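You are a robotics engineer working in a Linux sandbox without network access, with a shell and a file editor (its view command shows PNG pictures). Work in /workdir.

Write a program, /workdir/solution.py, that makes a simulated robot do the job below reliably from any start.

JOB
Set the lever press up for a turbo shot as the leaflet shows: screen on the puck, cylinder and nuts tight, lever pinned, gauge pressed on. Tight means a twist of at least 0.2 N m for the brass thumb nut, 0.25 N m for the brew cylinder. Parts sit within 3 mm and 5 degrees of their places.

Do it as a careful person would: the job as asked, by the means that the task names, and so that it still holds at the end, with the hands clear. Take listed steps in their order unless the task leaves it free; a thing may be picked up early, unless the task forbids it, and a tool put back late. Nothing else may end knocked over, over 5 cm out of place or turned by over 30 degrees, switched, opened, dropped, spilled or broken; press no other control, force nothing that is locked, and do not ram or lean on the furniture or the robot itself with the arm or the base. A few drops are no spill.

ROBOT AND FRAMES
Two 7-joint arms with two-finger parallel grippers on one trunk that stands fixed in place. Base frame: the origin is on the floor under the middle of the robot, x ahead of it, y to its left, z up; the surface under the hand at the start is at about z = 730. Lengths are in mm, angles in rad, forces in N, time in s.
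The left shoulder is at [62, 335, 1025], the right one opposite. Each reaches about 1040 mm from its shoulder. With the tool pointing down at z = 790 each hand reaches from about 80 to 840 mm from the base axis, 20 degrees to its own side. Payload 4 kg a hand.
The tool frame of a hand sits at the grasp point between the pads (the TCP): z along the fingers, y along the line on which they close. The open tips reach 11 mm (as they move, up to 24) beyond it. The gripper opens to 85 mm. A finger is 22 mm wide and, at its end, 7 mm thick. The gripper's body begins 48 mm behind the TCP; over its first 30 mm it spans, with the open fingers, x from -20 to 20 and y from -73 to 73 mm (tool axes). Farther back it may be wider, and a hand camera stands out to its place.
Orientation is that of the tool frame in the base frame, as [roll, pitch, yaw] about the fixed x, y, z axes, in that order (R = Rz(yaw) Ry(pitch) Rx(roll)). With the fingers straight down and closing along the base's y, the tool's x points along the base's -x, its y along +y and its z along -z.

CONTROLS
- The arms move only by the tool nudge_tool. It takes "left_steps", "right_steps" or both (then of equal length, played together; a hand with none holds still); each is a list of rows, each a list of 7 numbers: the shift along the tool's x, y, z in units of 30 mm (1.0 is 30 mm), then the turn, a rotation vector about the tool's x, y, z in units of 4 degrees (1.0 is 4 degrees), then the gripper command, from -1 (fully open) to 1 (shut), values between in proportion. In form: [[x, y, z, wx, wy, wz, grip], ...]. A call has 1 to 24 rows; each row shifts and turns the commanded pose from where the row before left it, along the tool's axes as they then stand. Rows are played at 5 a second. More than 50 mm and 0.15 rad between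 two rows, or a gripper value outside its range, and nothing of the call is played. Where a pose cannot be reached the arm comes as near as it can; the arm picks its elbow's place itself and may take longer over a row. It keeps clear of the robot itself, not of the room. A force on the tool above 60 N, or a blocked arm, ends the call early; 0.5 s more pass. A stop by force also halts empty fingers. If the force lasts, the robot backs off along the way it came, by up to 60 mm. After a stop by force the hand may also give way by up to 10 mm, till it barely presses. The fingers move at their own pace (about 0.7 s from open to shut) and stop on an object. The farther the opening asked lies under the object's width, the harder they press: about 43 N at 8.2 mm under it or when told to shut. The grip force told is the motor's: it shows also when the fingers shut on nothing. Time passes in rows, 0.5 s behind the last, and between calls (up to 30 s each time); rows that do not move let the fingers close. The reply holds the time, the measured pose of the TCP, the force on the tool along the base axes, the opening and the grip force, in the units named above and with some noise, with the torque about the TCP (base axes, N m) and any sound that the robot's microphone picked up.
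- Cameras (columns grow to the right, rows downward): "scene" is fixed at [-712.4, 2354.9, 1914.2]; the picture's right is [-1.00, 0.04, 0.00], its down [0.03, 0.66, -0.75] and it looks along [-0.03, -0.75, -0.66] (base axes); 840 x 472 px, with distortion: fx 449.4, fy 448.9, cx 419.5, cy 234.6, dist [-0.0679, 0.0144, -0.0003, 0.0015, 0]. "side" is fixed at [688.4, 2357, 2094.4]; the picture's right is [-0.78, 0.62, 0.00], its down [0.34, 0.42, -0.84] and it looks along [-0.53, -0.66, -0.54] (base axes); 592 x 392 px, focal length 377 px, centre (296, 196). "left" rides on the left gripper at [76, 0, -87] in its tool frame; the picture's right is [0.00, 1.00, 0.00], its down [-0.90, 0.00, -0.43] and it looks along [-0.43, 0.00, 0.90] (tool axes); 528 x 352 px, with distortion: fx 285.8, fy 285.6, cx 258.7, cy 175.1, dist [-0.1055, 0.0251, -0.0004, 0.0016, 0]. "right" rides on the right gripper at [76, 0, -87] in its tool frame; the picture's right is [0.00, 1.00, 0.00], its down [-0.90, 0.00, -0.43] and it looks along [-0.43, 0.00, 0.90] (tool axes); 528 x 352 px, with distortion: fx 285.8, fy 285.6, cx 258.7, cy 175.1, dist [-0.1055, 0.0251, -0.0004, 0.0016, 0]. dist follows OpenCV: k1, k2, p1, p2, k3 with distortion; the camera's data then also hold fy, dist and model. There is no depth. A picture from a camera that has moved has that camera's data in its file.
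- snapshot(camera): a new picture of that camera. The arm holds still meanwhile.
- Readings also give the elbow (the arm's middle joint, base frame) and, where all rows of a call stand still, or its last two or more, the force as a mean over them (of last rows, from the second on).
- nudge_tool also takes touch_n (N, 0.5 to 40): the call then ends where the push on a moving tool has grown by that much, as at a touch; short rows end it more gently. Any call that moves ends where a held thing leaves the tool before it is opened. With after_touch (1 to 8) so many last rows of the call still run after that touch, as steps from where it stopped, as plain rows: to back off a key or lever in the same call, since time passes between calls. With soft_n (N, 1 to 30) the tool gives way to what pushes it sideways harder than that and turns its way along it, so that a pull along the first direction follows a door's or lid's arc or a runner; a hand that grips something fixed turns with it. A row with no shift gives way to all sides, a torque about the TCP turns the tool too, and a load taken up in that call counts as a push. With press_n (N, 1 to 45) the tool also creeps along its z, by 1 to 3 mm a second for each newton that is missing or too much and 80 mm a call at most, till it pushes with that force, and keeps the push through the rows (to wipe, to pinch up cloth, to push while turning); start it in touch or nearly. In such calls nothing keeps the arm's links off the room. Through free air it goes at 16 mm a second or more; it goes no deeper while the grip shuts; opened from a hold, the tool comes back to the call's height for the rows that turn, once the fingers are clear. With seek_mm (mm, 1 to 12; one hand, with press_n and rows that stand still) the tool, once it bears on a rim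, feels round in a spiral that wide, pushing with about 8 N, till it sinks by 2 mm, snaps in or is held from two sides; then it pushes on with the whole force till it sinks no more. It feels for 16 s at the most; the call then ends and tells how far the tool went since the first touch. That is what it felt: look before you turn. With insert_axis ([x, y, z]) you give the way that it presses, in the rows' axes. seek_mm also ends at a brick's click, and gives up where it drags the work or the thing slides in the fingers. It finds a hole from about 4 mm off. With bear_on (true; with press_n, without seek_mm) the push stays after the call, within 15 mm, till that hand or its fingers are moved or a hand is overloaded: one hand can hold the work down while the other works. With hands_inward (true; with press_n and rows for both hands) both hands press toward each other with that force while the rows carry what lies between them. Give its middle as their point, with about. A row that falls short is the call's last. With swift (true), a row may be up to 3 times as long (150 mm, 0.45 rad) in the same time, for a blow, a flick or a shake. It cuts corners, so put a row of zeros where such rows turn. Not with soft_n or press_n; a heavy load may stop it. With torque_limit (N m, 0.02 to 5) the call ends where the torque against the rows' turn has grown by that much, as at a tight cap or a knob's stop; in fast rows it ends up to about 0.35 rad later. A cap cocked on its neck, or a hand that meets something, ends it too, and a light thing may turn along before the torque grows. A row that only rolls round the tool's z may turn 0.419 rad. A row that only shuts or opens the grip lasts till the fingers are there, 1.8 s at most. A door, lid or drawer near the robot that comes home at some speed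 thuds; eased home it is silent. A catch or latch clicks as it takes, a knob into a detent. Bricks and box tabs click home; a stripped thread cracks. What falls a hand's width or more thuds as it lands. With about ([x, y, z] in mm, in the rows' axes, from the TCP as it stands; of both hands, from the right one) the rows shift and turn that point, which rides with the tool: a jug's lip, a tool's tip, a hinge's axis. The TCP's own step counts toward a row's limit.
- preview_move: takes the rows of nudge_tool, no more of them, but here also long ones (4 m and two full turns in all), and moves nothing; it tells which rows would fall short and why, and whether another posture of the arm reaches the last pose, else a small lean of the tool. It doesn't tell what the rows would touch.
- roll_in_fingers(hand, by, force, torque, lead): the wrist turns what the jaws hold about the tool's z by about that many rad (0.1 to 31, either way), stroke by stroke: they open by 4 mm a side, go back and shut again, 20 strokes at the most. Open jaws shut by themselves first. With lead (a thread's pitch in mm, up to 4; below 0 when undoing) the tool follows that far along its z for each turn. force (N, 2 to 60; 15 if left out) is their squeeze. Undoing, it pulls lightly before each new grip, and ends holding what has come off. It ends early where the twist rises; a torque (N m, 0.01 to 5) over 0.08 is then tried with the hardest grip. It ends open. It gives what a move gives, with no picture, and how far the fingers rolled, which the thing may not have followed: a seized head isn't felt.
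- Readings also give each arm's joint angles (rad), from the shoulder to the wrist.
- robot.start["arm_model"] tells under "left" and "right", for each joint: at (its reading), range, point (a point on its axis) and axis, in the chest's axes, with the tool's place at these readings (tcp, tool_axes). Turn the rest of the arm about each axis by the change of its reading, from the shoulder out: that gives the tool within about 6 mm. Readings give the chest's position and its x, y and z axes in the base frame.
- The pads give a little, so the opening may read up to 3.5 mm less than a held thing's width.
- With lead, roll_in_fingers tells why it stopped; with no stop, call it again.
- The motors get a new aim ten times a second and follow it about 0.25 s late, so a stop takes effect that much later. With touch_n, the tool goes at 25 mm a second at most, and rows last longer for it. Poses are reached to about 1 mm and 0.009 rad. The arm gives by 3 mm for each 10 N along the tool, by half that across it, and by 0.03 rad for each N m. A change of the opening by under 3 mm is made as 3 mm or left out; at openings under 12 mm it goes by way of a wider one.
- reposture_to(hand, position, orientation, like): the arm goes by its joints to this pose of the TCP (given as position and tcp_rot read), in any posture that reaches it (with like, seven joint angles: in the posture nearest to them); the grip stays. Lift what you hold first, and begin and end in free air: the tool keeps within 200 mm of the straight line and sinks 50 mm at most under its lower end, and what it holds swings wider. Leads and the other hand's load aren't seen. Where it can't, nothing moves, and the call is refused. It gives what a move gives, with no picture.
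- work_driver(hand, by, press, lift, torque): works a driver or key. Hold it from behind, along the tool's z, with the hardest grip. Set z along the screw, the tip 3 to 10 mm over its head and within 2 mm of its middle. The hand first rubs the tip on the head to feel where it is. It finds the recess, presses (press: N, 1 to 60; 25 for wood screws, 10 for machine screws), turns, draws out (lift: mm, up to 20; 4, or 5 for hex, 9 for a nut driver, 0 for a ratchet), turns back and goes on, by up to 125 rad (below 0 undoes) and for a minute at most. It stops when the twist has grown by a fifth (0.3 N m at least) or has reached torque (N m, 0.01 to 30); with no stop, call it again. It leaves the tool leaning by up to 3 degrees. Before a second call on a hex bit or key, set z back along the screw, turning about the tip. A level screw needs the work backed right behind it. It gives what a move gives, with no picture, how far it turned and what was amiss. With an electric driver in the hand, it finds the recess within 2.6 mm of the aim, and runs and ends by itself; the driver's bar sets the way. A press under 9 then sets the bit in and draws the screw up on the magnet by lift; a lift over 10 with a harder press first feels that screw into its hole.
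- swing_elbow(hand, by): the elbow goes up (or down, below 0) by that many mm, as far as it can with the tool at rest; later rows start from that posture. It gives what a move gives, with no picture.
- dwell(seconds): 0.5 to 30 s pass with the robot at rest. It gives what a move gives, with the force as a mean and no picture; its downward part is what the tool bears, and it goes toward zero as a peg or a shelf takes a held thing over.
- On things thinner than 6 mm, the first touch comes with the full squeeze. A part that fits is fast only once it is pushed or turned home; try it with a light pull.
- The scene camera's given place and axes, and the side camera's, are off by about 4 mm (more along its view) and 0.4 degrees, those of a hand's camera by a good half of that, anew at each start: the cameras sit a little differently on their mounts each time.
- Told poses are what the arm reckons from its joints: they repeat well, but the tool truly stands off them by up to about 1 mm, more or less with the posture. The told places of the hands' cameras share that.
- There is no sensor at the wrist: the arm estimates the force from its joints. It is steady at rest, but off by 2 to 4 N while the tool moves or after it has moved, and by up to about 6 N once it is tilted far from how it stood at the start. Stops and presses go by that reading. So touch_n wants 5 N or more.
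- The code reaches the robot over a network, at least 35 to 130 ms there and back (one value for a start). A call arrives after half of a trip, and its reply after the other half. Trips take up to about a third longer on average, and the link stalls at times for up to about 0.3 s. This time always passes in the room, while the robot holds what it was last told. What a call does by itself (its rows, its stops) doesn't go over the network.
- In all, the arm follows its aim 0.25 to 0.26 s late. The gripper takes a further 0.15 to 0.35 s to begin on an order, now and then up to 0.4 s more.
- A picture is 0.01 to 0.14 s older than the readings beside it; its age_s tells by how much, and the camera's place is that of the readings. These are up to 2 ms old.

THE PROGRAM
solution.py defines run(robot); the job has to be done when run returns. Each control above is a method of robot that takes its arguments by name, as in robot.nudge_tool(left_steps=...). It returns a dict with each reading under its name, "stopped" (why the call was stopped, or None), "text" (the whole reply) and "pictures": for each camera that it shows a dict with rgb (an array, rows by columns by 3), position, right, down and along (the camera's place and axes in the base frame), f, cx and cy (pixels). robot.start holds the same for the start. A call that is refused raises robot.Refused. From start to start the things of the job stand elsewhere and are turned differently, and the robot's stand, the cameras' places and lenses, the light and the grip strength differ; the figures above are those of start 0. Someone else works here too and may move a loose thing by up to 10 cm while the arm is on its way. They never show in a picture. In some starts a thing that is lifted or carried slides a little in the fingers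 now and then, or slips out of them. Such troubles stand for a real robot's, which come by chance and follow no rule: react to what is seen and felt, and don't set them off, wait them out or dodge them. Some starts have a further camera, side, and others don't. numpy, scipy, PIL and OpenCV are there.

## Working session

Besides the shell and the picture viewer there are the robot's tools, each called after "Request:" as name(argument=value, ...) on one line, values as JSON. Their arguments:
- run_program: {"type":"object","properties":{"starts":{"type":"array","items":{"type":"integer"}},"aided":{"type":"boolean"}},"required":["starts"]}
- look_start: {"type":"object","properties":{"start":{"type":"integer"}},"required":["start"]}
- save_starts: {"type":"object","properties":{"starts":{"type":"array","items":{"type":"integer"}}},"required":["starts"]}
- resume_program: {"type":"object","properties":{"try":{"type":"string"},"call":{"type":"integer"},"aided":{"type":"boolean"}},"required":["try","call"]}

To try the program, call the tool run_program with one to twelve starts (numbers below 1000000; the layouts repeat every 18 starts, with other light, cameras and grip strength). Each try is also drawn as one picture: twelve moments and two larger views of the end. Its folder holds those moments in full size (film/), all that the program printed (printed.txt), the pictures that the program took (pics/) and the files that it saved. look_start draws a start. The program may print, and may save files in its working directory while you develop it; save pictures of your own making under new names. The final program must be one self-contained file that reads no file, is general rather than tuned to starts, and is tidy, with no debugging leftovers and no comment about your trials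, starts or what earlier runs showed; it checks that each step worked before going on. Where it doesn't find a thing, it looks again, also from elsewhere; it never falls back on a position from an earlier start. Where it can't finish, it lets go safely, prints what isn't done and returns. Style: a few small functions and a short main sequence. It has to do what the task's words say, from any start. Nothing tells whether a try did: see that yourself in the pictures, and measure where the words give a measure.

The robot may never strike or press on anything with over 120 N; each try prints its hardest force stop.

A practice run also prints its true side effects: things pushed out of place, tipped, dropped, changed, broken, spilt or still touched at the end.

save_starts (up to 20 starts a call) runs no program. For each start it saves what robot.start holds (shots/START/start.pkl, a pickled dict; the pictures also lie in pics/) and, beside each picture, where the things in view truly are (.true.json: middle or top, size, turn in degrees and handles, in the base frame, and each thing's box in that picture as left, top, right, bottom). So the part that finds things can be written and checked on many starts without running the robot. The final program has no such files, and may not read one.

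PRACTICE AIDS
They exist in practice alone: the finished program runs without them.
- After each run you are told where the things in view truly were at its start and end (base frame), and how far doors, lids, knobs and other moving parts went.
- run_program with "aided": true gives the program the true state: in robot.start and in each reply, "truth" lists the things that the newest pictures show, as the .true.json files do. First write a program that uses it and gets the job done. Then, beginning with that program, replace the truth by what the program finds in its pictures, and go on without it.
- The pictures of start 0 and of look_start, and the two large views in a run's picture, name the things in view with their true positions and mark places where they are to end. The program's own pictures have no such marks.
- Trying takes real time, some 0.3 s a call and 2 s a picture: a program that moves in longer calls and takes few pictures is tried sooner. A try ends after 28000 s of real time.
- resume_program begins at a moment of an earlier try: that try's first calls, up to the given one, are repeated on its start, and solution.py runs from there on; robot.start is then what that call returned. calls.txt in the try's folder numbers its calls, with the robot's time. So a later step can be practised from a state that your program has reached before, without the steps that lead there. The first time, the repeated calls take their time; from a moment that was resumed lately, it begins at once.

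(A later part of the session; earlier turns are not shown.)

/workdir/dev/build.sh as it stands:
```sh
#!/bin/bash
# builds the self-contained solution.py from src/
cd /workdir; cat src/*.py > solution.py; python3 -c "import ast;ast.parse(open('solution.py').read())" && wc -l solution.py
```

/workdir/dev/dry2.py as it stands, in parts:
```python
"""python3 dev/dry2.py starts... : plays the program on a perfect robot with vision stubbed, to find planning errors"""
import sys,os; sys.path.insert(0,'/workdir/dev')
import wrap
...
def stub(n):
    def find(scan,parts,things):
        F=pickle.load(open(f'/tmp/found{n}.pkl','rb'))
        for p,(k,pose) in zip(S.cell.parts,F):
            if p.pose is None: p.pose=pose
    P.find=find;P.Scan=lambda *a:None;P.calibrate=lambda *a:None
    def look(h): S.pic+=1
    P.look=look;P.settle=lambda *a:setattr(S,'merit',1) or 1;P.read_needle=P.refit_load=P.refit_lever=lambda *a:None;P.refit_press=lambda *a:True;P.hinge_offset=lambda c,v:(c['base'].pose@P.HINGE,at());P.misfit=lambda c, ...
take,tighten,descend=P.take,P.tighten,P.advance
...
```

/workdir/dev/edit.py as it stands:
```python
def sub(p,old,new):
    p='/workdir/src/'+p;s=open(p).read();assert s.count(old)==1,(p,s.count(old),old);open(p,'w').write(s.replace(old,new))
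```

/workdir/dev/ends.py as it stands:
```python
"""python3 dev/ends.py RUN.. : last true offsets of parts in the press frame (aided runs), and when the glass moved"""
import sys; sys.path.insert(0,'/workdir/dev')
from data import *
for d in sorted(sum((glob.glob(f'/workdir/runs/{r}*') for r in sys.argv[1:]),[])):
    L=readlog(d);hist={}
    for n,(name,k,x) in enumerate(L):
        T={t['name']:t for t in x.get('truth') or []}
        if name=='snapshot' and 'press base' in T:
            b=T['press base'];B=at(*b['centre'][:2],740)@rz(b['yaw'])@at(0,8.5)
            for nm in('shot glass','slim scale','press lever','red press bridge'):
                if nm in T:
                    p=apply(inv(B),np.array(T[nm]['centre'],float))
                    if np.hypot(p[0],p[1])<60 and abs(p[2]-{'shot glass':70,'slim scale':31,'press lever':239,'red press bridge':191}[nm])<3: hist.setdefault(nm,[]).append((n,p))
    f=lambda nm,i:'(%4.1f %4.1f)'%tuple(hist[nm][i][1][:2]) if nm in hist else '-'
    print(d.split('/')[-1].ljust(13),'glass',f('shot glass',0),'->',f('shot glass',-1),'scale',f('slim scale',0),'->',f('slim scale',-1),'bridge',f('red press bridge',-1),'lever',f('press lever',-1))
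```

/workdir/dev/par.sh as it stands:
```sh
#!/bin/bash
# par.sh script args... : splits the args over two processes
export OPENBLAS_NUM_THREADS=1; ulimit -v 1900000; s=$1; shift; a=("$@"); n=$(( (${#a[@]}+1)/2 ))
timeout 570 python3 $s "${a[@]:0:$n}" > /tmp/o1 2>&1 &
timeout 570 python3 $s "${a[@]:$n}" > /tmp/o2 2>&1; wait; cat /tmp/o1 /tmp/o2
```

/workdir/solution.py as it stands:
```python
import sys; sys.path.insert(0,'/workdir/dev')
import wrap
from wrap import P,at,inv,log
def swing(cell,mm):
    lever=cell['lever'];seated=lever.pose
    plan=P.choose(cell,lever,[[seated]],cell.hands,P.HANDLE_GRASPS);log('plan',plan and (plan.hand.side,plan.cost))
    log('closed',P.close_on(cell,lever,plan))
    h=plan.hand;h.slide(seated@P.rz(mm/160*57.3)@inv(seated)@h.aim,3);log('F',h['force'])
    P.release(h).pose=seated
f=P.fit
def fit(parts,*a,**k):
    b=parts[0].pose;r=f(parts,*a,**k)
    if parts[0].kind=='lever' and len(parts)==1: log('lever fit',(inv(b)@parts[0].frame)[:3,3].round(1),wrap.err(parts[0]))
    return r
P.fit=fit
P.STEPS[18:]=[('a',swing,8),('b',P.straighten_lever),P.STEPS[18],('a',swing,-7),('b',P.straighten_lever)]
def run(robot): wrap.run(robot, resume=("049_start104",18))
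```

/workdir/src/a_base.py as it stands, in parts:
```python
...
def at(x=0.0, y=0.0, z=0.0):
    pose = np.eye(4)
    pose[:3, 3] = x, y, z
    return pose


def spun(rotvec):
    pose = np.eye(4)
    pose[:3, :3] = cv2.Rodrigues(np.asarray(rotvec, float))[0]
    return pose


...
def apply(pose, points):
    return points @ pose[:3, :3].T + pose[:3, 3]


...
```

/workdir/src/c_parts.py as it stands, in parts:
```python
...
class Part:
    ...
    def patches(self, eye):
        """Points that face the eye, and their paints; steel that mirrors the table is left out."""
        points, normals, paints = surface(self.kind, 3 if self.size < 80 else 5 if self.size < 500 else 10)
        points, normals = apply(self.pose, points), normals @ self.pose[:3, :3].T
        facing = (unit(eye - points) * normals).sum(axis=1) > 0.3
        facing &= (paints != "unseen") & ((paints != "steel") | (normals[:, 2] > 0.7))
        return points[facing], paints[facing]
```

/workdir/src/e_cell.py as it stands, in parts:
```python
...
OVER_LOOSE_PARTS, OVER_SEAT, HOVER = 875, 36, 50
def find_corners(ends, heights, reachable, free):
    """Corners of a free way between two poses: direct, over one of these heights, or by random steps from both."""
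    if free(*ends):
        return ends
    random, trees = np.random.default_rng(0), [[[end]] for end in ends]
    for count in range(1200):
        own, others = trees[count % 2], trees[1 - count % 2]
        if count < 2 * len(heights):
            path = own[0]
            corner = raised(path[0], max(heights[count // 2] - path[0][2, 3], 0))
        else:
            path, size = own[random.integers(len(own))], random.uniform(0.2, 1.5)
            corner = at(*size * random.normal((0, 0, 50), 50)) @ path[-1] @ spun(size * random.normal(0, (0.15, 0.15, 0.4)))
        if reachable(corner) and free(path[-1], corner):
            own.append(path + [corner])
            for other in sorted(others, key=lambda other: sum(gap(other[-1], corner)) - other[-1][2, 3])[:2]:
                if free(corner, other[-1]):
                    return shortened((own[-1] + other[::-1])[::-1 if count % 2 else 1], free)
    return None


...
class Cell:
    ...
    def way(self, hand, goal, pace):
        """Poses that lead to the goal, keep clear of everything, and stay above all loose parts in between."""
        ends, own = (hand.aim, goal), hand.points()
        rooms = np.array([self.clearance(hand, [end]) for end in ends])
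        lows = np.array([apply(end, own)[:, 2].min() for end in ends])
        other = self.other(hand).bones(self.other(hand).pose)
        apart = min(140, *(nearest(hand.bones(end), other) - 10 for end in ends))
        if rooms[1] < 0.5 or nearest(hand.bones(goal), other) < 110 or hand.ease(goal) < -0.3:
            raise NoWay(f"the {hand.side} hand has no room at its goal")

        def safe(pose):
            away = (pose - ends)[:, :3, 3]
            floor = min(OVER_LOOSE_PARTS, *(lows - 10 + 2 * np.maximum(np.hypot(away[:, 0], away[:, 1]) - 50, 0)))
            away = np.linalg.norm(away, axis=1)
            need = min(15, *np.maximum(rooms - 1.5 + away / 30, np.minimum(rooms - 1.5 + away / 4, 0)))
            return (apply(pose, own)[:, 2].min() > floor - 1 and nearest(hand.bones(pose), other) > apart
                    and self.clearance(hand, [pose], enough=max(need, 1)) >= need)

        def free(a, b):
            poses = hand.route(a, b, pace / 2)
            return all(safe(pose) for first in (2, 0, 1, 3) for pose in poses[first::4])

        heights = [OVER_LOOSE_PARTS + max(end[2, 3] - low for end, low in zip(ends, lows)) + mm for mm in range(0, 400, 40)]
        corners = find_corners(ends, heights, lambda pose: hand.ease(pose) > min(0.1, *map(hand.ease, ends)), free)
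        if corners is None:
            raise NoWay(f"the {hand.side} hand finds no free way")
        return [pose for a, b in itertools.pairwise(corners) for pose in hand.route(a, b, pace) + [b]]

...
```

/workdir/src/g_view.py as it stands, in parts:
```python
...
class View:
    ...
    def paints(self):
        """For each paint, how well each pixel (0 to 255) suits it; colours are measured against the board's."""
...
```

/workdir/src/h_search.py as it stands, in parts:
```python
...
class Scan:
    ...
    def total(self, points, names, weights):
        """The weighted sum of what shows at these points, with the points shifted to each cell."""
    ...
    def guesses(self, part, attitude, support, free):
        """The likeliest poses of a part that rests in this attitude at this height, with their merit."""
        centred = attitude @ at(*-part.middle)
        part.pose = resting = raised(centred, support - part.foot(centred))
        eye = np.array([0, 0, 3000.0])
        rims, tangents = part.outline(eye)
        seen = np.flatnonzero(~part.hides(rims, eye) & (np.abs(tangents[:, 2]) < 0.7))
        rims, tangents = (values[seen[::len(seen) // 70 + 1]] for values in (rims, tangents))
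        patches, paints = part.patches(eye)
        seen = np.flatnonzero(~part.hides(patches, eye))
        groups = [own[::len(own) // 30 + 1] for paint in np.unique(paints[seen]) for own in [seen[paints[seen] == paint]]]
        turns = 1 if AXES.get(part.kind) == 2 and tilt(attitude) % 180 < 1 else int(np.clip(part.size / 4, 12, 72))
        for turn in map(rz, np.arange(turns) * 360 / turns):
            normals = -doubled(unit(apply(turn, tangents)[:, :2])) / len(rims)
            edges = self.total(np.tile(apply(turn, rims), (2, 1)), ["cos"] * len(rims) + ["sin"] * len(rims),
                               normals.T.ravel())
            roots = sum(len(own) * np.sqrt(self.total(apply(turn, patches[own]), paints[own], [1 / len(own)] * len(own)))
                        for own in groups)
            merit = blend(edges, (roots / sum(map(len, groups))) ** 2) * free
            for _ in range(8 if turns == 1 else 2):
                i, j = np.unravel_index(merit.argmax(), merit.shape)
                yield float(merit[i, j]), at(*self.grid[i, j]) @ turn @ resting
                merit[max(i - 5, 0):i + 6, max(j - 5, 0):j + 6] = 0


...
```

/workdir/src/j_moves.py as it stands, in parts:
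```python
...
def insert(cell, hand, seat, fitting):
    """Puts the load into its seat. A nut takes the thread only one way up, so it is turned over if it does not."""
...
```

Request:
resume_program(try="049_start104", call=470, aided=true)

```text
start 104: the program ran to its end; ended at 1212 s after 71 calls; force stops 0; side effects: none; picture: runs/052_start104/film.png
truly, at the start (base frame, mm): press base middle [520.0, -91.0, 822.0], turned -91.0 degrees; slim scale middle [395.0, 0.0, 747.0], turned -160.0 degrees; shot glass middle [443.0, 206.0, 771.0], turned -57.0 degrees; walnut pillar middle [632.0, 281.0, 795.0], turned -91.0 degrees; walnut pillar middle [631.0, 219.0, 795.0], turned -91.0 degrees; red press bridge middle [540.0, 188.0, 805.0], turned -91.0 degrees; press portafilter middle [442.0, -265.0, 762.0], turned -91.0 degrees; tamped basket middle [369.0, -355.0, 752.0], turned -79.0 degrees; small puck screen middle [395.0, -451.0, 753.0], turned -91.0 degrees; press piston middle [497.0, -504.0, 783.0], turned 143.0 degrees; press lever middle [695.0, -373.0, 747.0], turned 176.0 degrees; hinge pin middle [698.0, -143.0, 738.0], turned -176.0 degrees; brass thumb nut middle [557.0, 336.0, 743.0], turned 143.0 degrees; brass thumb nut middle [630.0, 42.0, 747.0], turned -30.0 degrees; brew cylinder middle [497.0, -363.0, 768.0], turned -91.0 degrees; pressure gauge middle [596.0, -493.0, 751.0], turned -174.0 degrees
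truly, at the end (base frame, mm): press base middle [521.0, -91.0, 822.0], turned -92.0 degrees; slim scale middle [516.0, -90.0, 771.0], turned -92.0 degrees; shot glass middle [529.0, -91.0, 810.0], turned -88.0 degrees; walnut pillar middle [526.0, -190.0, 819.0], turned -138.0 degrees; walnut pillar middle [532.0, 10.0, 819.0], turned -78.0 degrees; red press bridge middle [529.0, -90.0, 931.0], turned -92.0 degrees; press portafilter middle [475.0, -89.0, 886.0], turned -91.0 degrees; press lever middle [527.0, -136.0, 979.0], turned -92.0 degrees; brass thumb nut middle [532.0, 9.0, 893.0], turned -79.0 degrees; brew cylinder middle [529.0, -91.0, 929.0], turned -56.0 degrees; pressure gauge middle [529.0, -90.0, 1002.0], turned -93.0 degrees; red towel middle [445.0, 500.0, 749.0], its own corners [[466.0, 523.0, 731.0], [509.0, 400.0, 732.0], [468.0, 393.0, 731.0], [345.0, 560.0, 731.0]], 32% lying open
```

```bash
cd /workdir; cat runs/052_start104/log.txt; cat runs/052_start104/printed.txt; python3 dev/ends.py 052
```

```text
  0    0 ===== 18 swing 8 pics 0 cpu 0
  1 1078 plan ('right', np.float64(0.4193589641372343))
  5 1087 closed True
  6 1088 F [-3.  -0.5  1.3]
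  8 1091 ===== 19 straighten_lever pics 0 cpu 1
 10 1097 view True el 60
 11 1097 press True m=0.55 d= [-0.2  0.9  0. ] 0.2 base e=(-0.6 1.1 -0.5) y+0.4 t0/0 cpu 0.7
 11 1097 lever fit [97.   2.8  0.9] e=(-0.5 1.8 -0.7) y+0.6 t1/2
Trouble: the lever had swung aside.
 19 1115 view True el 60
 20 1115 press True m=0.58 d= [-0.5  0.1  0. ] -0.1 base e=(-1.1 1.2 -0.5) y+0.3 t0/0 cpu 0.7
 20 1115 lever fit [96.9 -0.2  0.6] e=(-1.1 2.1 -1.0) y+0.4 t1/2
 20 1115 ===== 20 install gauge pics 2 cpu 3
 21 1119 plan gauge right cost 0.29 lean 0 cpu 0.1
 25 1124 needle e=(-0.1 -0.7 1.4) y+1.9 t6/0
 25 1124 examine gauge m=0.60 d=0.9/5.0 e=(-0.1 -0.7 1.4) y+1.9 t6/0
 29 1132 took w=40.5
 31 1137 needle e=(0.5 0.4 1.7) y+3.3 t0/6
 31 1137 load m=0.46 d= [ 0.3 -0.1 -0.1] [ 0.  -0.2 -1. ] e=(0.5 0.4 1.7) y+3.3 t0/6
 31 1137 press True m=0.55 d= [0.2 0.3 0. ] -0.1 piston e=(-0.4 0.3 0.0) t0/0 cpu 0.6
 33 1142 advance left=2.1 xyz [ 0.8 -0.3  2.1] F [ 0. -1.  1.]
 36 1145 misfit gauge 0.3mm 0.7deg m=0.63 [0.3 0.  0.2] seat e=(-0.4 0.3 0.5) y+6.2 t0/0
 36 1145 needle e=(-0.2 0.3 0.7) y+1.2 t1/0
 43 1154 misfit gauge 0.6mm 1.1deg m=0.64 [0.4 0.2 0.4] seat e=(-0.4 0.3 0.5) y+1.2 t0/0
 43 1154 needle e=(-0.0 0.4 0.9) y+0.2 t1/0
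 47 1162    HEARD snap
 47 1162 push 20 {} moved [ 0.3  0.2 -1.8]
 50 1165 press True m=0.56 d= [ 0.  -0.5  0. ] 0.2 base e=(-0.9 1.0 -0.5) y+0.4 t0/0 cpu 0.7
 50 1165 misfit gauge 0.9mm 1.1deg m=0.64 [ 0.6  0.3 -0.6] seat e=(-0.4 -0.3 1.5) y+1.4 t0/0
 50 1165 ===== 21 swing -7 pics 8 cpu 6
 51 1169 plan ('right', np.float64(0.41979713399146784))
 55 1178 closed True
 56 1179 F [ 1.1 -0.1  0.3]
 58 1182 ===== 22 straighten_lever pics 8 cpu 6
 60 1188 view True el 60
 61 1188 press True m=0.53 d= [0.  0.2 0. ] 0.1 base e=(-0.9 1.2 -0.5) y+0.5 t0/0 cpu 0.7
 61 1188 lever fit [96.8 -4.5  0.6] e=(-1.2 2.4 -0.9) y-0.1 t1/2
Trouble: the lever had swung aside.
 69 1208 view True el 60
 70 1208 press True m=0.56 d= [-0.4 -0.2  0. ] -0.1 base e=(-1.3 1.1 -0.5) y+0.4 t0/0 cpu 0.8
 70 1208 lever fit [97.  -0.2  0.7] e=(-0.3 2.0 -0.8) y+0.5 t1/2
 70 1208 ===== 23 recover pics 10 cpu 8
052_start104  glass (-0.3 -0.5) -> (-0.3 -0.5) scale (-0.8 -13.5) -> (-0.8 -13.5) bridge (-1.3 -0.5) lever (44.8 -0.9)
```

```bash
cd /workdir && bash dev/build.sh && cp solution.py dev/cand_053.py && python3 - <<'E'
import ast,re,collections
s=open('/workdir/solution.py').read();t=ast.parse(s)
names=collections.Counter(re.findall(r'\w+',s))
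for n in ast.walk(t):
    if isinstance(n,(ast.FunctionDef,ast.ClassDef)) and names[n.name]<2: print('unused',n.name)
for n in t.body:
    if isinstance(n,ast.Assign):
        for x in ast.walk(n.targets[0]):
            if isinstance(x,ast.Name) and names[x.id]<2: print('unused',x.id)
print([ (i+1,len(l)) for i,l in enumerate(s.split('\n')) if len(l)>120])
print(re.findall(r'.*(?:open\(|truth|pickle|import).*',s))
E
head -12 solution.py; free -m
```

```text
2053 solution.py
[(578, 124), (665, 124), (1161, 122), (1167, 121)]
['import collections', 'import contextlib', 'import copy', 'import functools', 'import itertools', 'import cv2', 'import numpy as np', 'from scipy.spatial.transform import Rotation']
import collections
import contextlib
import copy
import functools
import itertools

import cv2
import numpy as np
from scipy.spatial.transform import Rotation


# ---------------------------------------------------------------- poses (4 x 4, mm)
               total        used        free      shared  buff/cache   available
Mem:            3984         380        3444          13         401        3604
Swap:              0           0           0
```

```bash
cd /workdir && python3 - <<'E'
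import sys; sys.path.insert(0,'/workdir/dev')
from edit import sub
sub('e_cell.py','''            corner = at(*size * random.normal((0, 0, 50), 50)) @ path[-1] @ spun(size * random.normal(0, (0.15, 0.15, 0.4)))
''','''            shift, turn = size * random.normal((0, 0, 50), 50), size * random.normal(0, (0.15, 0.15, 0.4))
            corner = at(*shift) @ path[-1] @ spun(turn)
''')
sub('e_cell.py','''        heights = [OVER_LOOSE_PARTS + max(end[2, 3] - low for end, low in zip(ends, lows)) + mm for mm in range(0, 400, 40)]
''','''        heights = OVER_LOOSE_PARTS + max(end[2, 3] - low for end, low in zip(ends, lows)) + np.arange(0, 400, 40)
''')
sub('h_search.py','''        groups = [own[::len(own) // 30 + 1] for paint in np.unique(paints[seen]) for own in [seen[paints[seen] == paint]]]
''','''        groups = (seen[paints[seen] == paint] for paint in np.unique(paints[seen]))
        groups = [own[::len(own) // 30 + 1] for own in groups]
''')
sub('h_search.py','''            roots = sum(len(own) * np.sqrt(self.total(apply(turn, patches[own]), paints[own], [1 / len(own)] * len(own)))
                        for own in groups)
''','''            means = (self.total(apply(turn, patches[own]), paints[own], [1 / len(own)] * len(own)) for own in groups)
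            roots = sum(len(own) * np.sqrt(mean) for own, mean in zip(groups, means))
''')
sub('a_base.py','''import collections
''','''"""Sets the lever press up for a turbo shot.

The hand cameras find each part by matching its shape and colours. The parts are then fitted in the leaflet's order
(STEPS, at the end); each is checked in its seat, and a step that does not work out is looked at anew and tried again.
"""
import collections
''')
E
bash dev/build.sh; cp solution.py dev/cand_053.py; diff <(sed 's/ *$//' dev/cand_053.py) solution.py; cat dev/load.py; sed -i 's/P.misfit=lambda c,p,v:(1,0,0,p.pose)/P.misfit=lambda c,p,v:(1,0,0,p.pose);P.fit=lambda *a:None/' dev/dry2.py; ls /tmp/found*.pkl | head -30; cat dev/t_search.py | head -30
```

```text
2060 solution.py
import sys,glob,os,pickle,time
sys.path.insert(0,'/workdir/dev')
for _f in sorted(glob.glob('/workdir/src/*.py')): exec(compile(open(_f).read(),_f,'exec'))
from lib0 import Rec, readlog
/tmp/found0.pkl
/tmp/found1.pkl
/tmp/found10.pkl
/tmp/found11.pkl
/tmp/found12.pkl
/tmp/found13.pkl
/tmp/found14.pkl
/tmp/found15.pkl
/tmp/found16.pkl
/tmp/found2.pkl
/tmp/found3.pkl
/tmp/found4.pkl
/tmp/found5.pkl
/tmp/found6.pkl
/tmp/found7.pkl
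/tmp/found71.pkl
/tmp/found8.pkl
/tmp/found9.pkl
"""t_search.py starts|RUN_startN ... : the first survey on recorded pictures, against the truth"""
import sys; sys.path.insert(0,'/workdir/dev')
from close import *
cv2.setNumThreads(1)
def report(P,A):
    line=''
    for p in P:
        k=p.kind
        if p.pose is None: line+=' %s NONE'%k;continue
        T=[x for x in A if NAMES.get(x['name'])==k]
        if T:
            c=apply(p.pose,np.array(CENTRE[k],float))
            x=min(T,key=lambda x:np.linalg.norm(x['centre']-c));A.remove(x);e=c-x['centre']-[1,0,-1];dy=(heading(p.pose)-x['yaw']+90)%180-90 if k not in AXES else 0
            tl=tilt(p.pose);tt=x['tilt']
            if k in('lever','nut','pillar'): tl,tt=min(tl,180-tl),min(tt,180-tt)
            if np.abs(e).max()>4 or abs(dy)>3 or (abs(tl-tt)>6 and k!='pin'): line+=' !!%s%s yaw%.0f tilt %.0f/%.0f'%(k,e.round(),dy,tl,tt)
    return line
if __name__=='__main__':
  for a in sys.argv[1:]:
    s=int(a.split('start')[-1]);H,V=getviews(SURVEYS[s] if a.isdigit() else '/workdir/runs/'+a);V=V[:12];calibrate(H,V);A=[x for x in alltruth(s,V) if x['name'] in NAMES];shots.cache_clear()
    sc=Scan(V,(150,-660),(900,660));t=time.process_time()
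    P=[Part(k) for k in KINDS];find(sc,P,P)
    print(a,'%.0fs'%(time.process_time()-t),report(P,A),flush=True)
    if a.isdigit(): pickle.dump([(p.kind,p.pose) for p in P],open(f'/tmp/found{s}.pkl','wb'))
```

```bash
cd /workdir && time bash dev/par.sh dev/t_search.py 0 4 && time STOP=1 bash dev/par.sh dev/dry2.py 0 2 3 4 5 6 7 8 9 10 11 12 13 14 15 16 71 1 | grep -v "^ *[0-9]* *[0-9]* \(plan\|set down\|hinge\|improvise\)" | head -70
```

```text
0 33s  !!glass[-4.  1.  0.] yaw0 tilt 0/0
4 93s  !!bridge[4. 0. 2.] yaw0 tilt 4/10 !!glass[-2.  2. -4.] yaw0 tilt 0/0
#### start 0
calls 418 t 770 pics 79 way cpu 11
#### start 2
calls 417 t 752 pics 80 way cpu 8
#### start 3
calls 440 t 804 pics 86 way cpu 11
#### start 4
calls 432 t 803 pics 83 way cpu 11
#### start 5
calls 453 t 835 pics 88 way cpu 10
#### start 6
calls 428 t 781 pics 83 way cpu 9
#### start 7
calls 442 t 814 pics 86 way cpu 9
#### start 8
calls 415 t 755 pics 80 way cpu 12
#### start 9
calls 441 t 814 pics 86 way cpu 10
#### start 10
calls 419 t 775 pics 80 way cpu 10
#### start 11
calls 432 t 792 pics 83 way cpu 12
#### start 12
calls 427 t 784 pics 82 way cpu 12
#### start 13
   way 2.2s 37 rows [324. 246. 810.] [ 420. -560. 1080.]
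calls 429 t 798 pics 83 way cpu 12
#### start 14
calls 440 t 804 pics 86 way cpu 9
#### start 15
calls 443 t 828 pics 83 way cpu 13
#### start 16
   way 2.8s 41 rows [ 548.  102. 1005.] [540.  72. 989.]
calls 431 t 804 pics 83 way cpu 11
#### start 71
calls 428 t 784 pics 83 way cpu 10
#### start 1
calls 439 t 812 pics 86 way cpu 13
real	1m35.929s
user	2m9.468s
sys	0m0.460s

real	3m8.920s
user	6m7.137s
sys	0m1.346s
```

Request:
run_program(starts=[200,201,202,203,204,205,206,207])

```text
start 200: the program ran to its end; ended at 1022 s after 459 calls; force stops 0; side effects: none; picture: runs/053_start200/film.png
truly, at the start (base frame, mm): press base middle [450.0, -52.0, 822.0], turned -88.0 degrees; slim scale middle [347.0, 130.0, 747.0], turned -88.0 degrees; shot glass middle [341.0, 320.0, 771.0], turned -178.0 degrees; walnut pillar middle [541.0, 326.0, 795.0], turned -88.0 degrees; walnut pillar middle [543.0, 264.0, 795.0], turned -88.0 degrees; red press bridge middle [454.0, 228.0, 805.0], turned -88.0 degrees; press portafilter middle [381.0, -230.0, 762.0], turned -88.0 degrees; tamped basket middle [302.0, -344.0, 752.0], turned -172.0 degrees; small puck screen middle [344.0, -418.0, 753.0], turned -88.0 degrees; press piston middle [480.0, -552.0, 748.0], turned -93.0 degrees; press lever middle [566.0, -263.0, 759.0], turned -88.0 degrees; hinge pin middle [336.0, 40.0, 748.0], turned 109.0 degrees; brass thumb nut middle [583.0, 214.0, 747.0], turned -148.0 degrees; brass thumb nut middle [335.0, -139.0, 747.0], turned 36.0 degrees; brew cylinder middle [441.0, -325.0, 768.0], turned -88.0 degrees; pressure gauge middle [498.0, -399.0, 751.0], turned 156.0 degrees
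truly, at the end (base frame, mm): press base middle [449.0, -52.0, 822.0], turned -88.0 degrees; slim scale middle [444.0, -51.0, 771.0], turned -88.0 degrees; shot glass middle [458.0, -51.0, 810.0], turned 139.0 degrees; walnut pillar middle [459.0, -151.0, 819.0], turned -132.0 degrees; walnut pillar middle [453.0, 48.0, 819.0], turned -85.0 degrees; red press bridge middle [456.0, -51.0, 931.0], turned -88.0 degrees; press portafilter middle [402.0, -54.0, 886.0], turned -88.0 degrees; tamped basket middle [456.0, -52.0, 898.0], turned -109.0 degrees; press piston middle [457.0, -52.0, 956.0], turned -57.0 degrees; press lever middle [458.0, -96.0, 979.0], turned -88.0 degrees; hinge pin middle [450.0, 3.0, 981.0], turned -88.0 degrees; brass thumb nut middle [454.0, 48.0, 893.0], turned 161.0 degrees; brass thumb nut middle [460.0, -152.0, 893.0], turned 35.0 degrees; brew cylinder middle [456.0, -52.0, 929.0], turned -48.0 degrees; pressure gauge middle [457.0, -52.0, 1002.0], turned -87.0 degrees; red towel middle [395.0, 550.0, 749.0], its own corners [[416.0, 573.0, 731.0], [459.0, 450.0, 732.0], [418.0, 443.0, 731.0], [295.0, 610.0, 731.0]], 32% lying open
Trouble: the piston is not as it was thought to lie.

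start 201: the program ran to its end; ended at 1465 s after 628 calls; force stops 0; side effects: none; picture: runs/053_start201/film.png
truly, at the start (base frame, mm): press base middle [462.0, -79.0, 822.0], turned -91.0 degrees; slim scale middle [303.0, 53.0, 747.0], turned -15.0 degrees; shot glass middle [328.0, 241.0, 771.0], turned 13.0 degrees; walnut pillar middle [569.0, 295.0, 795.0], turned -91.0 degrees; walnut pillar middle [569.0, 233.0, 795.0], turned -91.0 degrees; red press bridge middle [440.0, 212.0, 801.0], turned 83.0 degrees; press portafilter middle [386.0, -253.0, 762.0], turned -91.0 degrees; tamped basket middle [342.0, -348.0, 752.0], turned -91.0 degrees; small puck screen middle [341.0, -440.0, 753.0], turned -91.0 degrees; press piston middle [467.0, -451.0, 783.0], turned 105.0 degrees; press lever middle [641.0, -312.0, 742.0], turned -76.0 degrees; hinge pin middle [336.0, -74.0, 748.0], turned -52.0 degrees; brass thumb nut middle [541.0, 145.0, 747.0], turned 44.0 degrees; brass thumb nut middle [572.0, 67.0, 747.0], turned 118.0 degrees; brew cylinder middle [464.0, -353.0, 768.0], turned -99.0 degrees; pressure gauge middle [528.0, -490.0, 751.0], turned -4.0 degrees
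truly, at the end (base frame, mm): press base middle [462.0, -79.0, 822.0], turned -91.0 degrees; slim scale middle [458.0, -79.0, 771.0], turned -91.0 degrees; shot glass middle [470.0, -80.0, 810.0], turned -20.0 degrees; walnut pillar middle [468.0, -178.0, 819.0], turned -136.0 degrees; walnut pillar middle [472.0, 20.0, 819.0], turned -77.0 degrees; red press bridge middle [469.0, -79.0, 931.0], turned -91.0 degrees; press portafilter middle [416.0, -78.0, 886.0], turned -92.0 degrees; tamped basket middle [470.0, -79.0, 898.0], turned -47.0 degrees; press piston middle [470.0, -79.0, 956.0], turned 149.0 degrees; press lever middle [468.0, -124.0, 979.0], turned -92.0 degrees; hinge pin middle [466.0, -25.0, 981.0], turned -101.0 degrees; brass thumb nut middle [468.0, -179.0, 893.0], turned 2.0 degrees; brass thumb nut middle [471.0, 21.0, 893.0], turned 115.0 degrees; brew cylinder middle [470.0, -79.0, 929.0], turned -63.0 degrees; pressure gauge middle [470.0, -79.0, 1002.0], turned -91.0 degrees; red towel middle [395.0, 500.0, 749.0], its own corners [[416.0, 523.0, 731.0], [459.0, 400.0, 732.0], [418.0, 393.0, 731.0], [295.0, 560.0, 731.0]], 32% lying open
Trouble: the bridge is not as it was thought to lie.
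Trouble: the bridge slipped out of the fingers.
Trouble: the nut slipped out of the fingers.
Trouble: the pin slipped out of the fingers.
Trouble: the lever slipped out of the fingers.

start 202: the program ran to its end; ended at 1005 s after 437 calls; force stops 0; side effects: none; picture: runs/053_start202/film.png
truly, at the start (base frame, mm): press base middle [409.0, 3.0, 822.0], turned -90.0 degrees; slim scale middle [267.0, 175.0, 747.0], turned -64.0 degrees; shot glass middle [263.0, 377.0, 771.0], turned 82.0 degrees; walnut pillar middle [512.0, 378.0, 795.0], turned -90.0 degrees; walnut pillar middle [512.0, 316.0, 795.0], turned -90.0 degrees; red press bridge middle [393.0, 320.0, 803.0], turned 97.0 degrees; press portafilter middle [335.0, -172.0, 762.0], turned -90.0 degrees; tamped basket middle [291.0, -267.0, 752.0], turned -90.0 degrees; small puck screen middle [291.0, -359.0, 753.0], turned -90.0 degrees; press piston middle [456.0, -440.0, 777.0], turned 179.0 degrees; press lever middle [551.0, -212.0, 753.0], turned -68.0 degrees; hinge pin middle [550.0, -84.0, 748.0], turned -88.0 degrees; brass thumb nut middle [527.0, 433.0, 743.0], turned 85.0 degrees; brass thumb nut middle [555.0, -30.0, 747.0], turned 79.0 degrees; brew cylinder middle [391.0, -269.0, 768.0], turned -90.0 degrees; pressure gauge middle [506.0, -369.0, 751.0], turned -90.0 degrees
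truly, at the end (base frame, mm): press base middle [409.0, 4.0, 822.0], turned -90.0 degrees; slim scale middle [405.0, 3.0, 771.0], turned -91.0 degrees; shot glass middle [416.0, 5.0, 810.0], turned 21.0 degrees; walnut pillar middle [416.0, -96.0, 819.0], turned -135.0 degrees; walnut pillar middle [418.0, 104.0, 819.0], turned -76.0 degrees; red press bridge middle [417.0, 4.0, 931.0], turned -91.0 degrees; press portafilter middle [363.0, 4.0, 886.0], turned -91.0 degrees; tamped basket middle [417.0, 3.0, 898.0], turned -92.0 degrees; press piston middle [417.0, 3.0, 956.0], turned -91.0 degrees; press lever middle [416.0, -41.0, 979.0], turned -91.0 degrees; hinge pin middle [413.0, 58.0, 981.0], turned -90.0 degrees; brass thumb nut middle [417.0, -96.0, 893.0], turned -80.0 degrees; brass thumb nut middle [417.0, 104.0, 893.0], turned 95.0 degrees; brew cylinder middle [417.0, 3.0, 929.0], turned -67.0 degrees; pressure gauge middle [417.0, 3.0, 1002.0], turned -91.0 degrees; red towel middle [345.0, 600.0, 749.0], its own corners [[366.0, 622.0, 731.0], [409.0, 500.0, 732.0], [368.0, 493.0, 731.0], [245.0, 660.0, 731.0]], 32% lying open

start 203: the program ran to its end; ended at 1119 s after 505 calls; force stops 0; side effects: none; picture: runs/053_start203/film.png
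truly, at the start (base frame, mm): press base middle [504.0, -52.0, 822.0], turned -89.0 degrees; slim scale middle [404.0, 131.0, 747.0], turned -89.0 degrees; shot glass middle [366.0, 330.0, 771.0], turned -131.0 degrees; walnut pillar middle [601.0, 324.0, 795.0], turned -89.0 degrees; walnut pillar middle [602.0, 262.0, 795.0], turned -89.0 degrees; red press bridge middle [513.0, 228.0, 805.0], turned -89.0 degrees; press portafilter middle [432.0, -229.0, 762.0], turned -89.0 degrees; tamped basket middle [391.0, -324.0, 752.0], turned -89.0 degrees; small puck screen middle [392.0, -416.0, 753.0], turned -89.0 degrees; press piston middle [523.0, -458.0, 783.0], turned -131.0 degrees; press lever middle [617.0, -265.0, 759.0], turned -89.0 degrees; hinge pin middle [355.0, -72.0, 748.0], turned 148.0 degrees; brass thumb nut middle [654.0, 322.0, 744.0], turned 159.0 degrees; brass thumb nut middle [617.0, 94.0, 747.0], turned -101.0 degrees; brew cylinder middle [542.0, -334.0, 768.0], turned -46.0 degrees; pressure gauge middle [656.0, -447.0, 751.0], turned 52.0 degrees
truly, at the end (base frame, mm): press base middle [504.0, -52.0, 822.0], turned -89.0 degrees; slim scale middle [499.0, -52.0, 771.0], turned -89.0 degrees; shot glass middle [512.0, -51.0, 810.0], turned -175.0 degrees; walnut pillar middle [513.0, -152.0, 819.0], turned -134.0 degrees; walnut pillar middle [511.0, 47.0, 819.0], turned -74.0 degrees; red press bridge middle [512.0, -52.0, 931.0], turned -90.0 degrees; press portafilter middle [458.0, -51.0, 886.0], turned -90.0 degrees; tamped basket middle [512.0, -51.0, 898.0], turned -46.0 degrees; small puck screen middle [512.0, -52.0, 905.0], turned -27.0 degrees; press piston middle [512.0, -52.0, 956.0], turned -86.0 degrees; press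 lever middle [512.0, -97.0, 979.0], turned -90.0 degrees; hinge pin middle [507.0, 2.0, 981.0], turned -89.0 degrees; brass thumb nut middle [513.0, -152.0, 893.0], turned -50.0 degrees; brass thumb nut middle [511.0, 48.0, 893.0], turned -144.0 degrees; brew cylinder middle [512.0, -51.0, 929.0], turned -10.0 degrees; pressure gauge middle [512.0, -52.0, 1002.0], turned -90.0 degrees

start 204: the program ran to its end; ended at 1073 s after 465 calls; force stops 0; side effects: none; picture: runs/053_start204/film.png
truly, at the start (base frame, mm): press base middle [442.0, -2.0, 822.0], turned -88.0 degrees; slim scale middle [302.0, 142.0, 747.0], turned 175.0 degrees; shot glass middle [312.0, 374.0, 771.0], turned 129.0 degrees; walnut pillar middle [530.0, 377.0, 795.0], turned -88.0 degrees; walnut pillar middle [532.0, 315.0, 795.0], turned -88.0 degrees; red press bridge middle [444.0, 278.0, 805.0], turned -88.0 degrees; press portafilter middle [375.0, -180.0, 762.0], turned -88.0 degrees; tamped basket middle [326.0, -286.0, 752.0], turned -124.0 degrees; small puck screen middle [340.0, -368.0, 753.0], turned -88.0 degrees; press piston middle [481.0, -362.0, 783.0], turned 153.0 degrees; press lever middle [561.0, -211.0, 759.0], turned -88.0 degrees; hinge pin middle [602.0, 63.0, 738.0], turned 23.0 degrees; brass thumb nut middle [593.0, 219.0, 742.0], turned 10.0 degrees; brass thumb nut middle [555.0, 161.0, 747.0], turned -144.0 degrees; brew cylinder middle [467.0, -258.0, 768.0], turned -87.0 degrees; pressure gauge middle [585.0, -397.0, 751.0], turned -123.0 degrees
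truly, at the end (base frame, mm): press base middle [443.0, -2.0, 822.0], turned -88.0 degrees; slim scale middle [438.0, -2.0, 771.0], turned -89.0 degrees; shot glass middle [451.0, -2.0, 810.0], turned 76.0 degrees; walnut pillar middle [455.0, -102.0, 819.0], turned -131.0 degrees; walnut pillar middle [447.0, 97.0, 819.0], turned -64.0 degrees; red press bridge middle [451.0, -3.0, 931.0], turned -88.0 degrees; press portafilter middle [397.0, -4.0, 886.0], turned -89.0 degrees; tamped basket middle [451.0, -3.0, 898.0], turned -122.0 degrees; small puck screen middle [451.0, -3.0, 905.0], turned -25.0 degrees; press piston middle [451.0, -3.0, 956.0], turned -159.0 degrees; press lever middle [452.0, -48.0, 979.0], turned -88.0 degrees; hinge pin middle [444.0, 51.0, 981.0], turned -88.0 degrees; brass thumb nut middle [454.0, -102.0, 893.0], turned -51.0 degrees; brass thumb nut middle [447.0, 98.0, 893.0], turned 163.0 degrees; brew cylinder middle [451.0, -3.0, 929.0], turned -64.0 degrees; pressure gauge middle [451.0, -3.0, 1002.0], turned -89.0 degrees
Trouble: the glass lies differently than it seemed.

start 205: the program ran to its end; ended at 1286 s after 551 calls; force stops 0; side effects: none; picture: runs/053_start205/film.png
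truly, at the start (base frame, mm): press base middle [509.0, 7.0, 822.0], turned -91.0 degrees; slim scale middle [654.0, 25.0, 747.0], turned -172.0 degrees; shot glass middle [354.0, 241.0, 771.0], turned 2.0 degrees; walnut pillar middle [617.0, 380.0, 795.0], turned -91.0 degrees; walnut pillar middle [616.0, 318.0, 795.0], turned -91.0 degrees; red press bridge middle [506.0, 321.0, 803.0], turned 75.0 degrees; press portafilter middle [432.0, -167.0, 762.0], turned -91.0 degrees; tamped basket middle [371.0, -260.0, 752.0], turned -169.0 degrees; small puck screen middle [386.0, -353.0, 753.0], turned -91.0 degrees; press piston middle [475.0, -491.0, 748.0], turned -167.0 degrees; press lever middle [615.0, -209.0, 759.0], turned -91.0 degrees; hinge pin middle [361.0, 57.0, 748.0], turned 59.0 degrees; brass thumb nut middle [405.0, 364.0, 747.0], turned 67.0 degrees; brass thumb nut middle [549.0, 166.0, 747.0], turned 150.0 degrees; brew cylinder middle [556.0, -263.0, 768.0], turned -179.0 degrees; pressure gauge middle [574.0, -409.0, 751.0], turned 162.0 degrees
truly, at the end (base frame, mm): press base middle [509.0, 7.0, 822.0], turned -91.0 degrees; slim scale middle [504.0, 7.0, 771.0], turned -89.0 degrees; shot glass middle [516.0, 8.0, 810.0], turned -14.0 degrees; walnut pillar middle [515.0, -93.0, 819.0], turned -137.0 degrees; walnut pillar middle [519.0, 107.0, 819.0], turned -83.0 degrees; red press bridge middle [517.0, 7.0, 931.0], turned -91.0 degrees; press portafilter middle [462.0, 7.0, 886.0], turned -92.0 degrees; tamped basket middle [517.0, 6.0, 898.0], turned -138.0 degrees; small puck screen middle [517.0, 6.0, 905.0], turned -46.0 degrees; press piston middle [516.0, 7.0, 956.0], turned -17.0 degrees; press lever middle [516.0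, -38.0, 979.0], turned -91.0 degrees; hinge pin middle [513.0, 61.0, 981.0], turned -91.0 degrees; brass thumb nut middle [515.0, -93.0, 893.0], turned 4.0 degrees; brass thumb nut middle [518.0, 107.0, 893.0], turned 61.0 degrees; brew cylinder middle [516.0, 6.0, 929.0], turned -159.0 degrees; pressure gauge middle [516.0, 7.0, 1002.0], turned -90.0 degrees
Trouble: the nut is not as it was thought to lie.
Trouble: the screen is not as it was thought to lie.
Trouble: the piston is not as it was thought to lie.

start 206: the program ran to its end; ended at 1122 s after 506 calls; force stops 0; side effects: none; picture: runs/053_start206/film.png
truly, at the start (base frame, mm): press base middle [411.0, 6.0, 822.0], turned -89.0 degrees; slim scale middle [312.0, 190.0, 747.0], turned -89.0 degrees; shot glass middle [298.0, 332.0, 771.0], turned -111.0 degrees; walnut pillar middle [510.0, 382.0, 795.0], turned -89.0 degrees; walnut pillar middle [511.0, 320.0, 795.0], turned -89.0 degrees; red press bridge middle [421.0, 286.0, 805.0], turned -89.0 degrees; press portafilter middle [339.0, -170.0, 762.0], turned -89.0 degrees; tamped basket middle [297.0, -265.0, 752.0], turned -89.0 degrees; small puck screen middle [297.0, -357.0, 753.0], turned -89.0 degrees; press piston middle [546.0, -396.0, 783.0], turned 171.0 degrees; press lever middle [555.0, -203.0, 751.0], turned -114.0 degrees; brass thumb nut middle [517.0, 261.0, 747.0], turned -129.0 degrees; brass thumb nut middle [541.0, 118.0, 747.0], turned 157.0 degrees; brew cylinder middle [400.0, -283.0, 768.0], turned -14.0 degrees; pressure gauge middle [460.0, -412.0, 751.0], turned 141.0 degrees; press leaflet middle [729.0, 228.0, 863.0], turned -86.0 degrees
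truly, at the end (base frame, mm): press base middle [411.0, 6.0, 822.0], turned -89.0 degrees; slim scale middle [407.0, 6.0, 771.0], turned -91.0 degrees; shot glass middle [419.0, 6.0, 810.0], turned -141.0 degrees; walnut pillar middle [420.0, -94.0, 819.0], turned -134.0 degrees; walnut pillar middle [418.0, 107.0, 819.0], turned -75.0 degrees; red press bridge middle [419.0, 7.0, 931.0], turned -89.0 degrees; press portafilter middle [364.0, 7.0, 886.0], turned -90.0 degrees; press piston middle [418.0, 6.0, 956.0], turned -129.0 degrees; press lever middle [418.0, -38.0, 979.0], turned -91.0 degrees; hinge pin middle [414.0, 61.0, 981.0], turned -90.0 degrees; brass thumb nut middle [420.0, -94.0, 893.0], turned -174.0 degrees; brass thumb nut middle [418.0, 106.0, 893.0], turned 158.0 degrees; brew cylinder middle [418.0, 6.0, 929.0], turned 6.0 degrees; pressure gauge middle [418.0, 6.0, 1002.0], turned -90.0 degrees; red towel middle [345.0, 600.0, 749.0], its own corners [[366.0, 622.0, 731.0], [409.0, 500.0, 732.0], [368.0, 493.0, 731.0], [245.0, 660.0, 731.0]], 32% lying open; cream tray middle [610.0, 620.0, 745.0], turned 0.0 degrees
Trouble: the portafilter is not as it was thought to lie.

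start 207: the program ran to its end; ended at 1137 s after 486 calls; force stops 0; side effects: none; picture: runs/053_start207/film.png
truly, at the start (base frame, mm): press base middle [545.0, 57.0, 822.0], turned -88.0 degrees; slim scale middle [414.0, 235.0, 747.0], turned -65.0 degrees; shot glass middle [448.0, 363.0, 771.0], turned 149.0 degrees; walnut pillar middle [635.0, 436.0, 795.0], turned -88.0 degrees; walnut pillar middle [637.0, 374.0, 795.0], turned -88.0 degrees; red press bridge middle [549.0, 338.0, 805.0], turned -88.0 degrees; press portafilter middle [478.0, -120.0, 762.0], turned -88.0 degrees; tamped basket middle [414.0, -231.0, 752.0], turned 172.0 degrees; small puck screen middle [441.0, -308.0, 753.0], turned -88.0 degrees; press piston middle [520.0, -347.0, 783.0], turned 172.0 degrees; press lever middle [712.0, -122.0, 741.0], turned -88.0 degrees; hinge pin middle [443.0, 137.0, 748.0], turned 33.0 degrees; brass thumb nut middle [450.0, 439.0, 747.0], turned 80.0 degrees; brass thumb nut middle [382.0, 141.0, 747.0], turned -115.0 degrees; brew cylinder middle [538.0, -215.0, 768.0], turned -88.0 degrees; pressure gauge middle [661.0, -370.0, 742.0], turned 86.0 degrees
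truly, at the end (base frame, mm): press base middle [545.0, 57.0, 822.0], turned -88.0 degrees; slim scale middle [540.0, 57.0, 771.0], turned -88.0 degrees; shot glass middle [553.0, 58.0, 810.0], turned 136.0 degrees; walnut pillar middle [557.0, -43.0, 819.0], turned -146.0 degrees; walnut pillar middle [550.0, 158.0, 819.0], turned -146.0 degrees; red press bridge middle [553.0, 58.0, 931.0], turned -88.0 degrees; press portafilter middle [499.0, 56.0, 886.0], turned -88.0 degrees; press piston middle [552.0, 58.0, 956.0], turned -156.0 degrees; press lever middle [554.0, 13.0, 979.0], turned -88.0 degrees; hinge pin middle [547.0, 112.0, 981.0], turned -88.0 degrees; brass thumb nut middle [557.0, -42.0, 893.0], turned 5.0 degrees; brass thumb nut middle [550.0, 158.0, 893.0], turned -161.0 degrees; brew cylinder middle [553.0, 58.0, 929.0], turned -66.0 degrees; pressure gauge middle [552.0, 58.0, 1002.0], turned -87.0 degrees; red towel middle [495.0, 650.0, 749.0], its own corners [[516.0, 673.0, 731.0], [559.0, 550.0, 732.0], [518.0, 543.0, 731.0], [395.0, 710.0, 731.0]], 32% lying open
Trouble: there is no room to grip the lever.
Trouble: the right arm refused a move (it found no way there; nothing moved).
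```

```bash
cd /workdir; cmp solution.py dev/cand_053.py && ls runs/053_start200 runs/053_start200/film | head -40; tail -5 runs/053_start207/calls.txt; cat runs/053_start206/printed.txt
```

```text
runs/053_start200:
calls.txt
film
film.png
pics
printed.txt
solution.py

runs/053_start200/film:
00_0s.png
01_23s.png
02_87s.png
03_131s.png
04_165s.png
05_257s.png
06_320s.png
07_442s.png
08_549s.png
09_680s.png
10_935s.png
11_1022s.png
481 1124.1 s snapshot
482 1128.8 s nudge_tool
483 1132.4 s nudge_tool
484 1132.5 s snapshot
485 1136.8 s nudge_tool
Trouble: the portafilter is not as it was thought to lie.
```

```bash
cd /workdir && ls -l --time-style=full-iso runs/053_start20*/film.png runs/053_start200/solution.py | awk '{print $7,$9}'; ls runs/053_start201/pics | tail -5; cat runs/053_start201/printed.txt
```

```text
00:00:00.000000000 runs/053_start200/film.png
09:21:31.171244311 runs/053_start200/solution.py
00:00:00.000000000 runs/053_start201/film.png
00:00:00.000000000 runs/053_start202/film.png
00:00:00.000000000 runs/053_start203/film.png
00:00:00.000000000 runs/053_start204/film.png
00:00:00.000000000 runs/053_start205/film.png
00:00:00.000000000 runs/053_start206/film.png
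00:00:00.000000000 runs/053_start207/film.png
668_right.png
676_right.json
676_right.png
680_right.json
680_right.png
Trouble: the bridge is not as it was thought to lie.
Trouble: the bridge slipped out of the fingers.
Trouble: the nut slipped out of the fingers.
Trouble: the pin slipped out of the fingers.
Trouble: the lever slipped out of the fingers.
```

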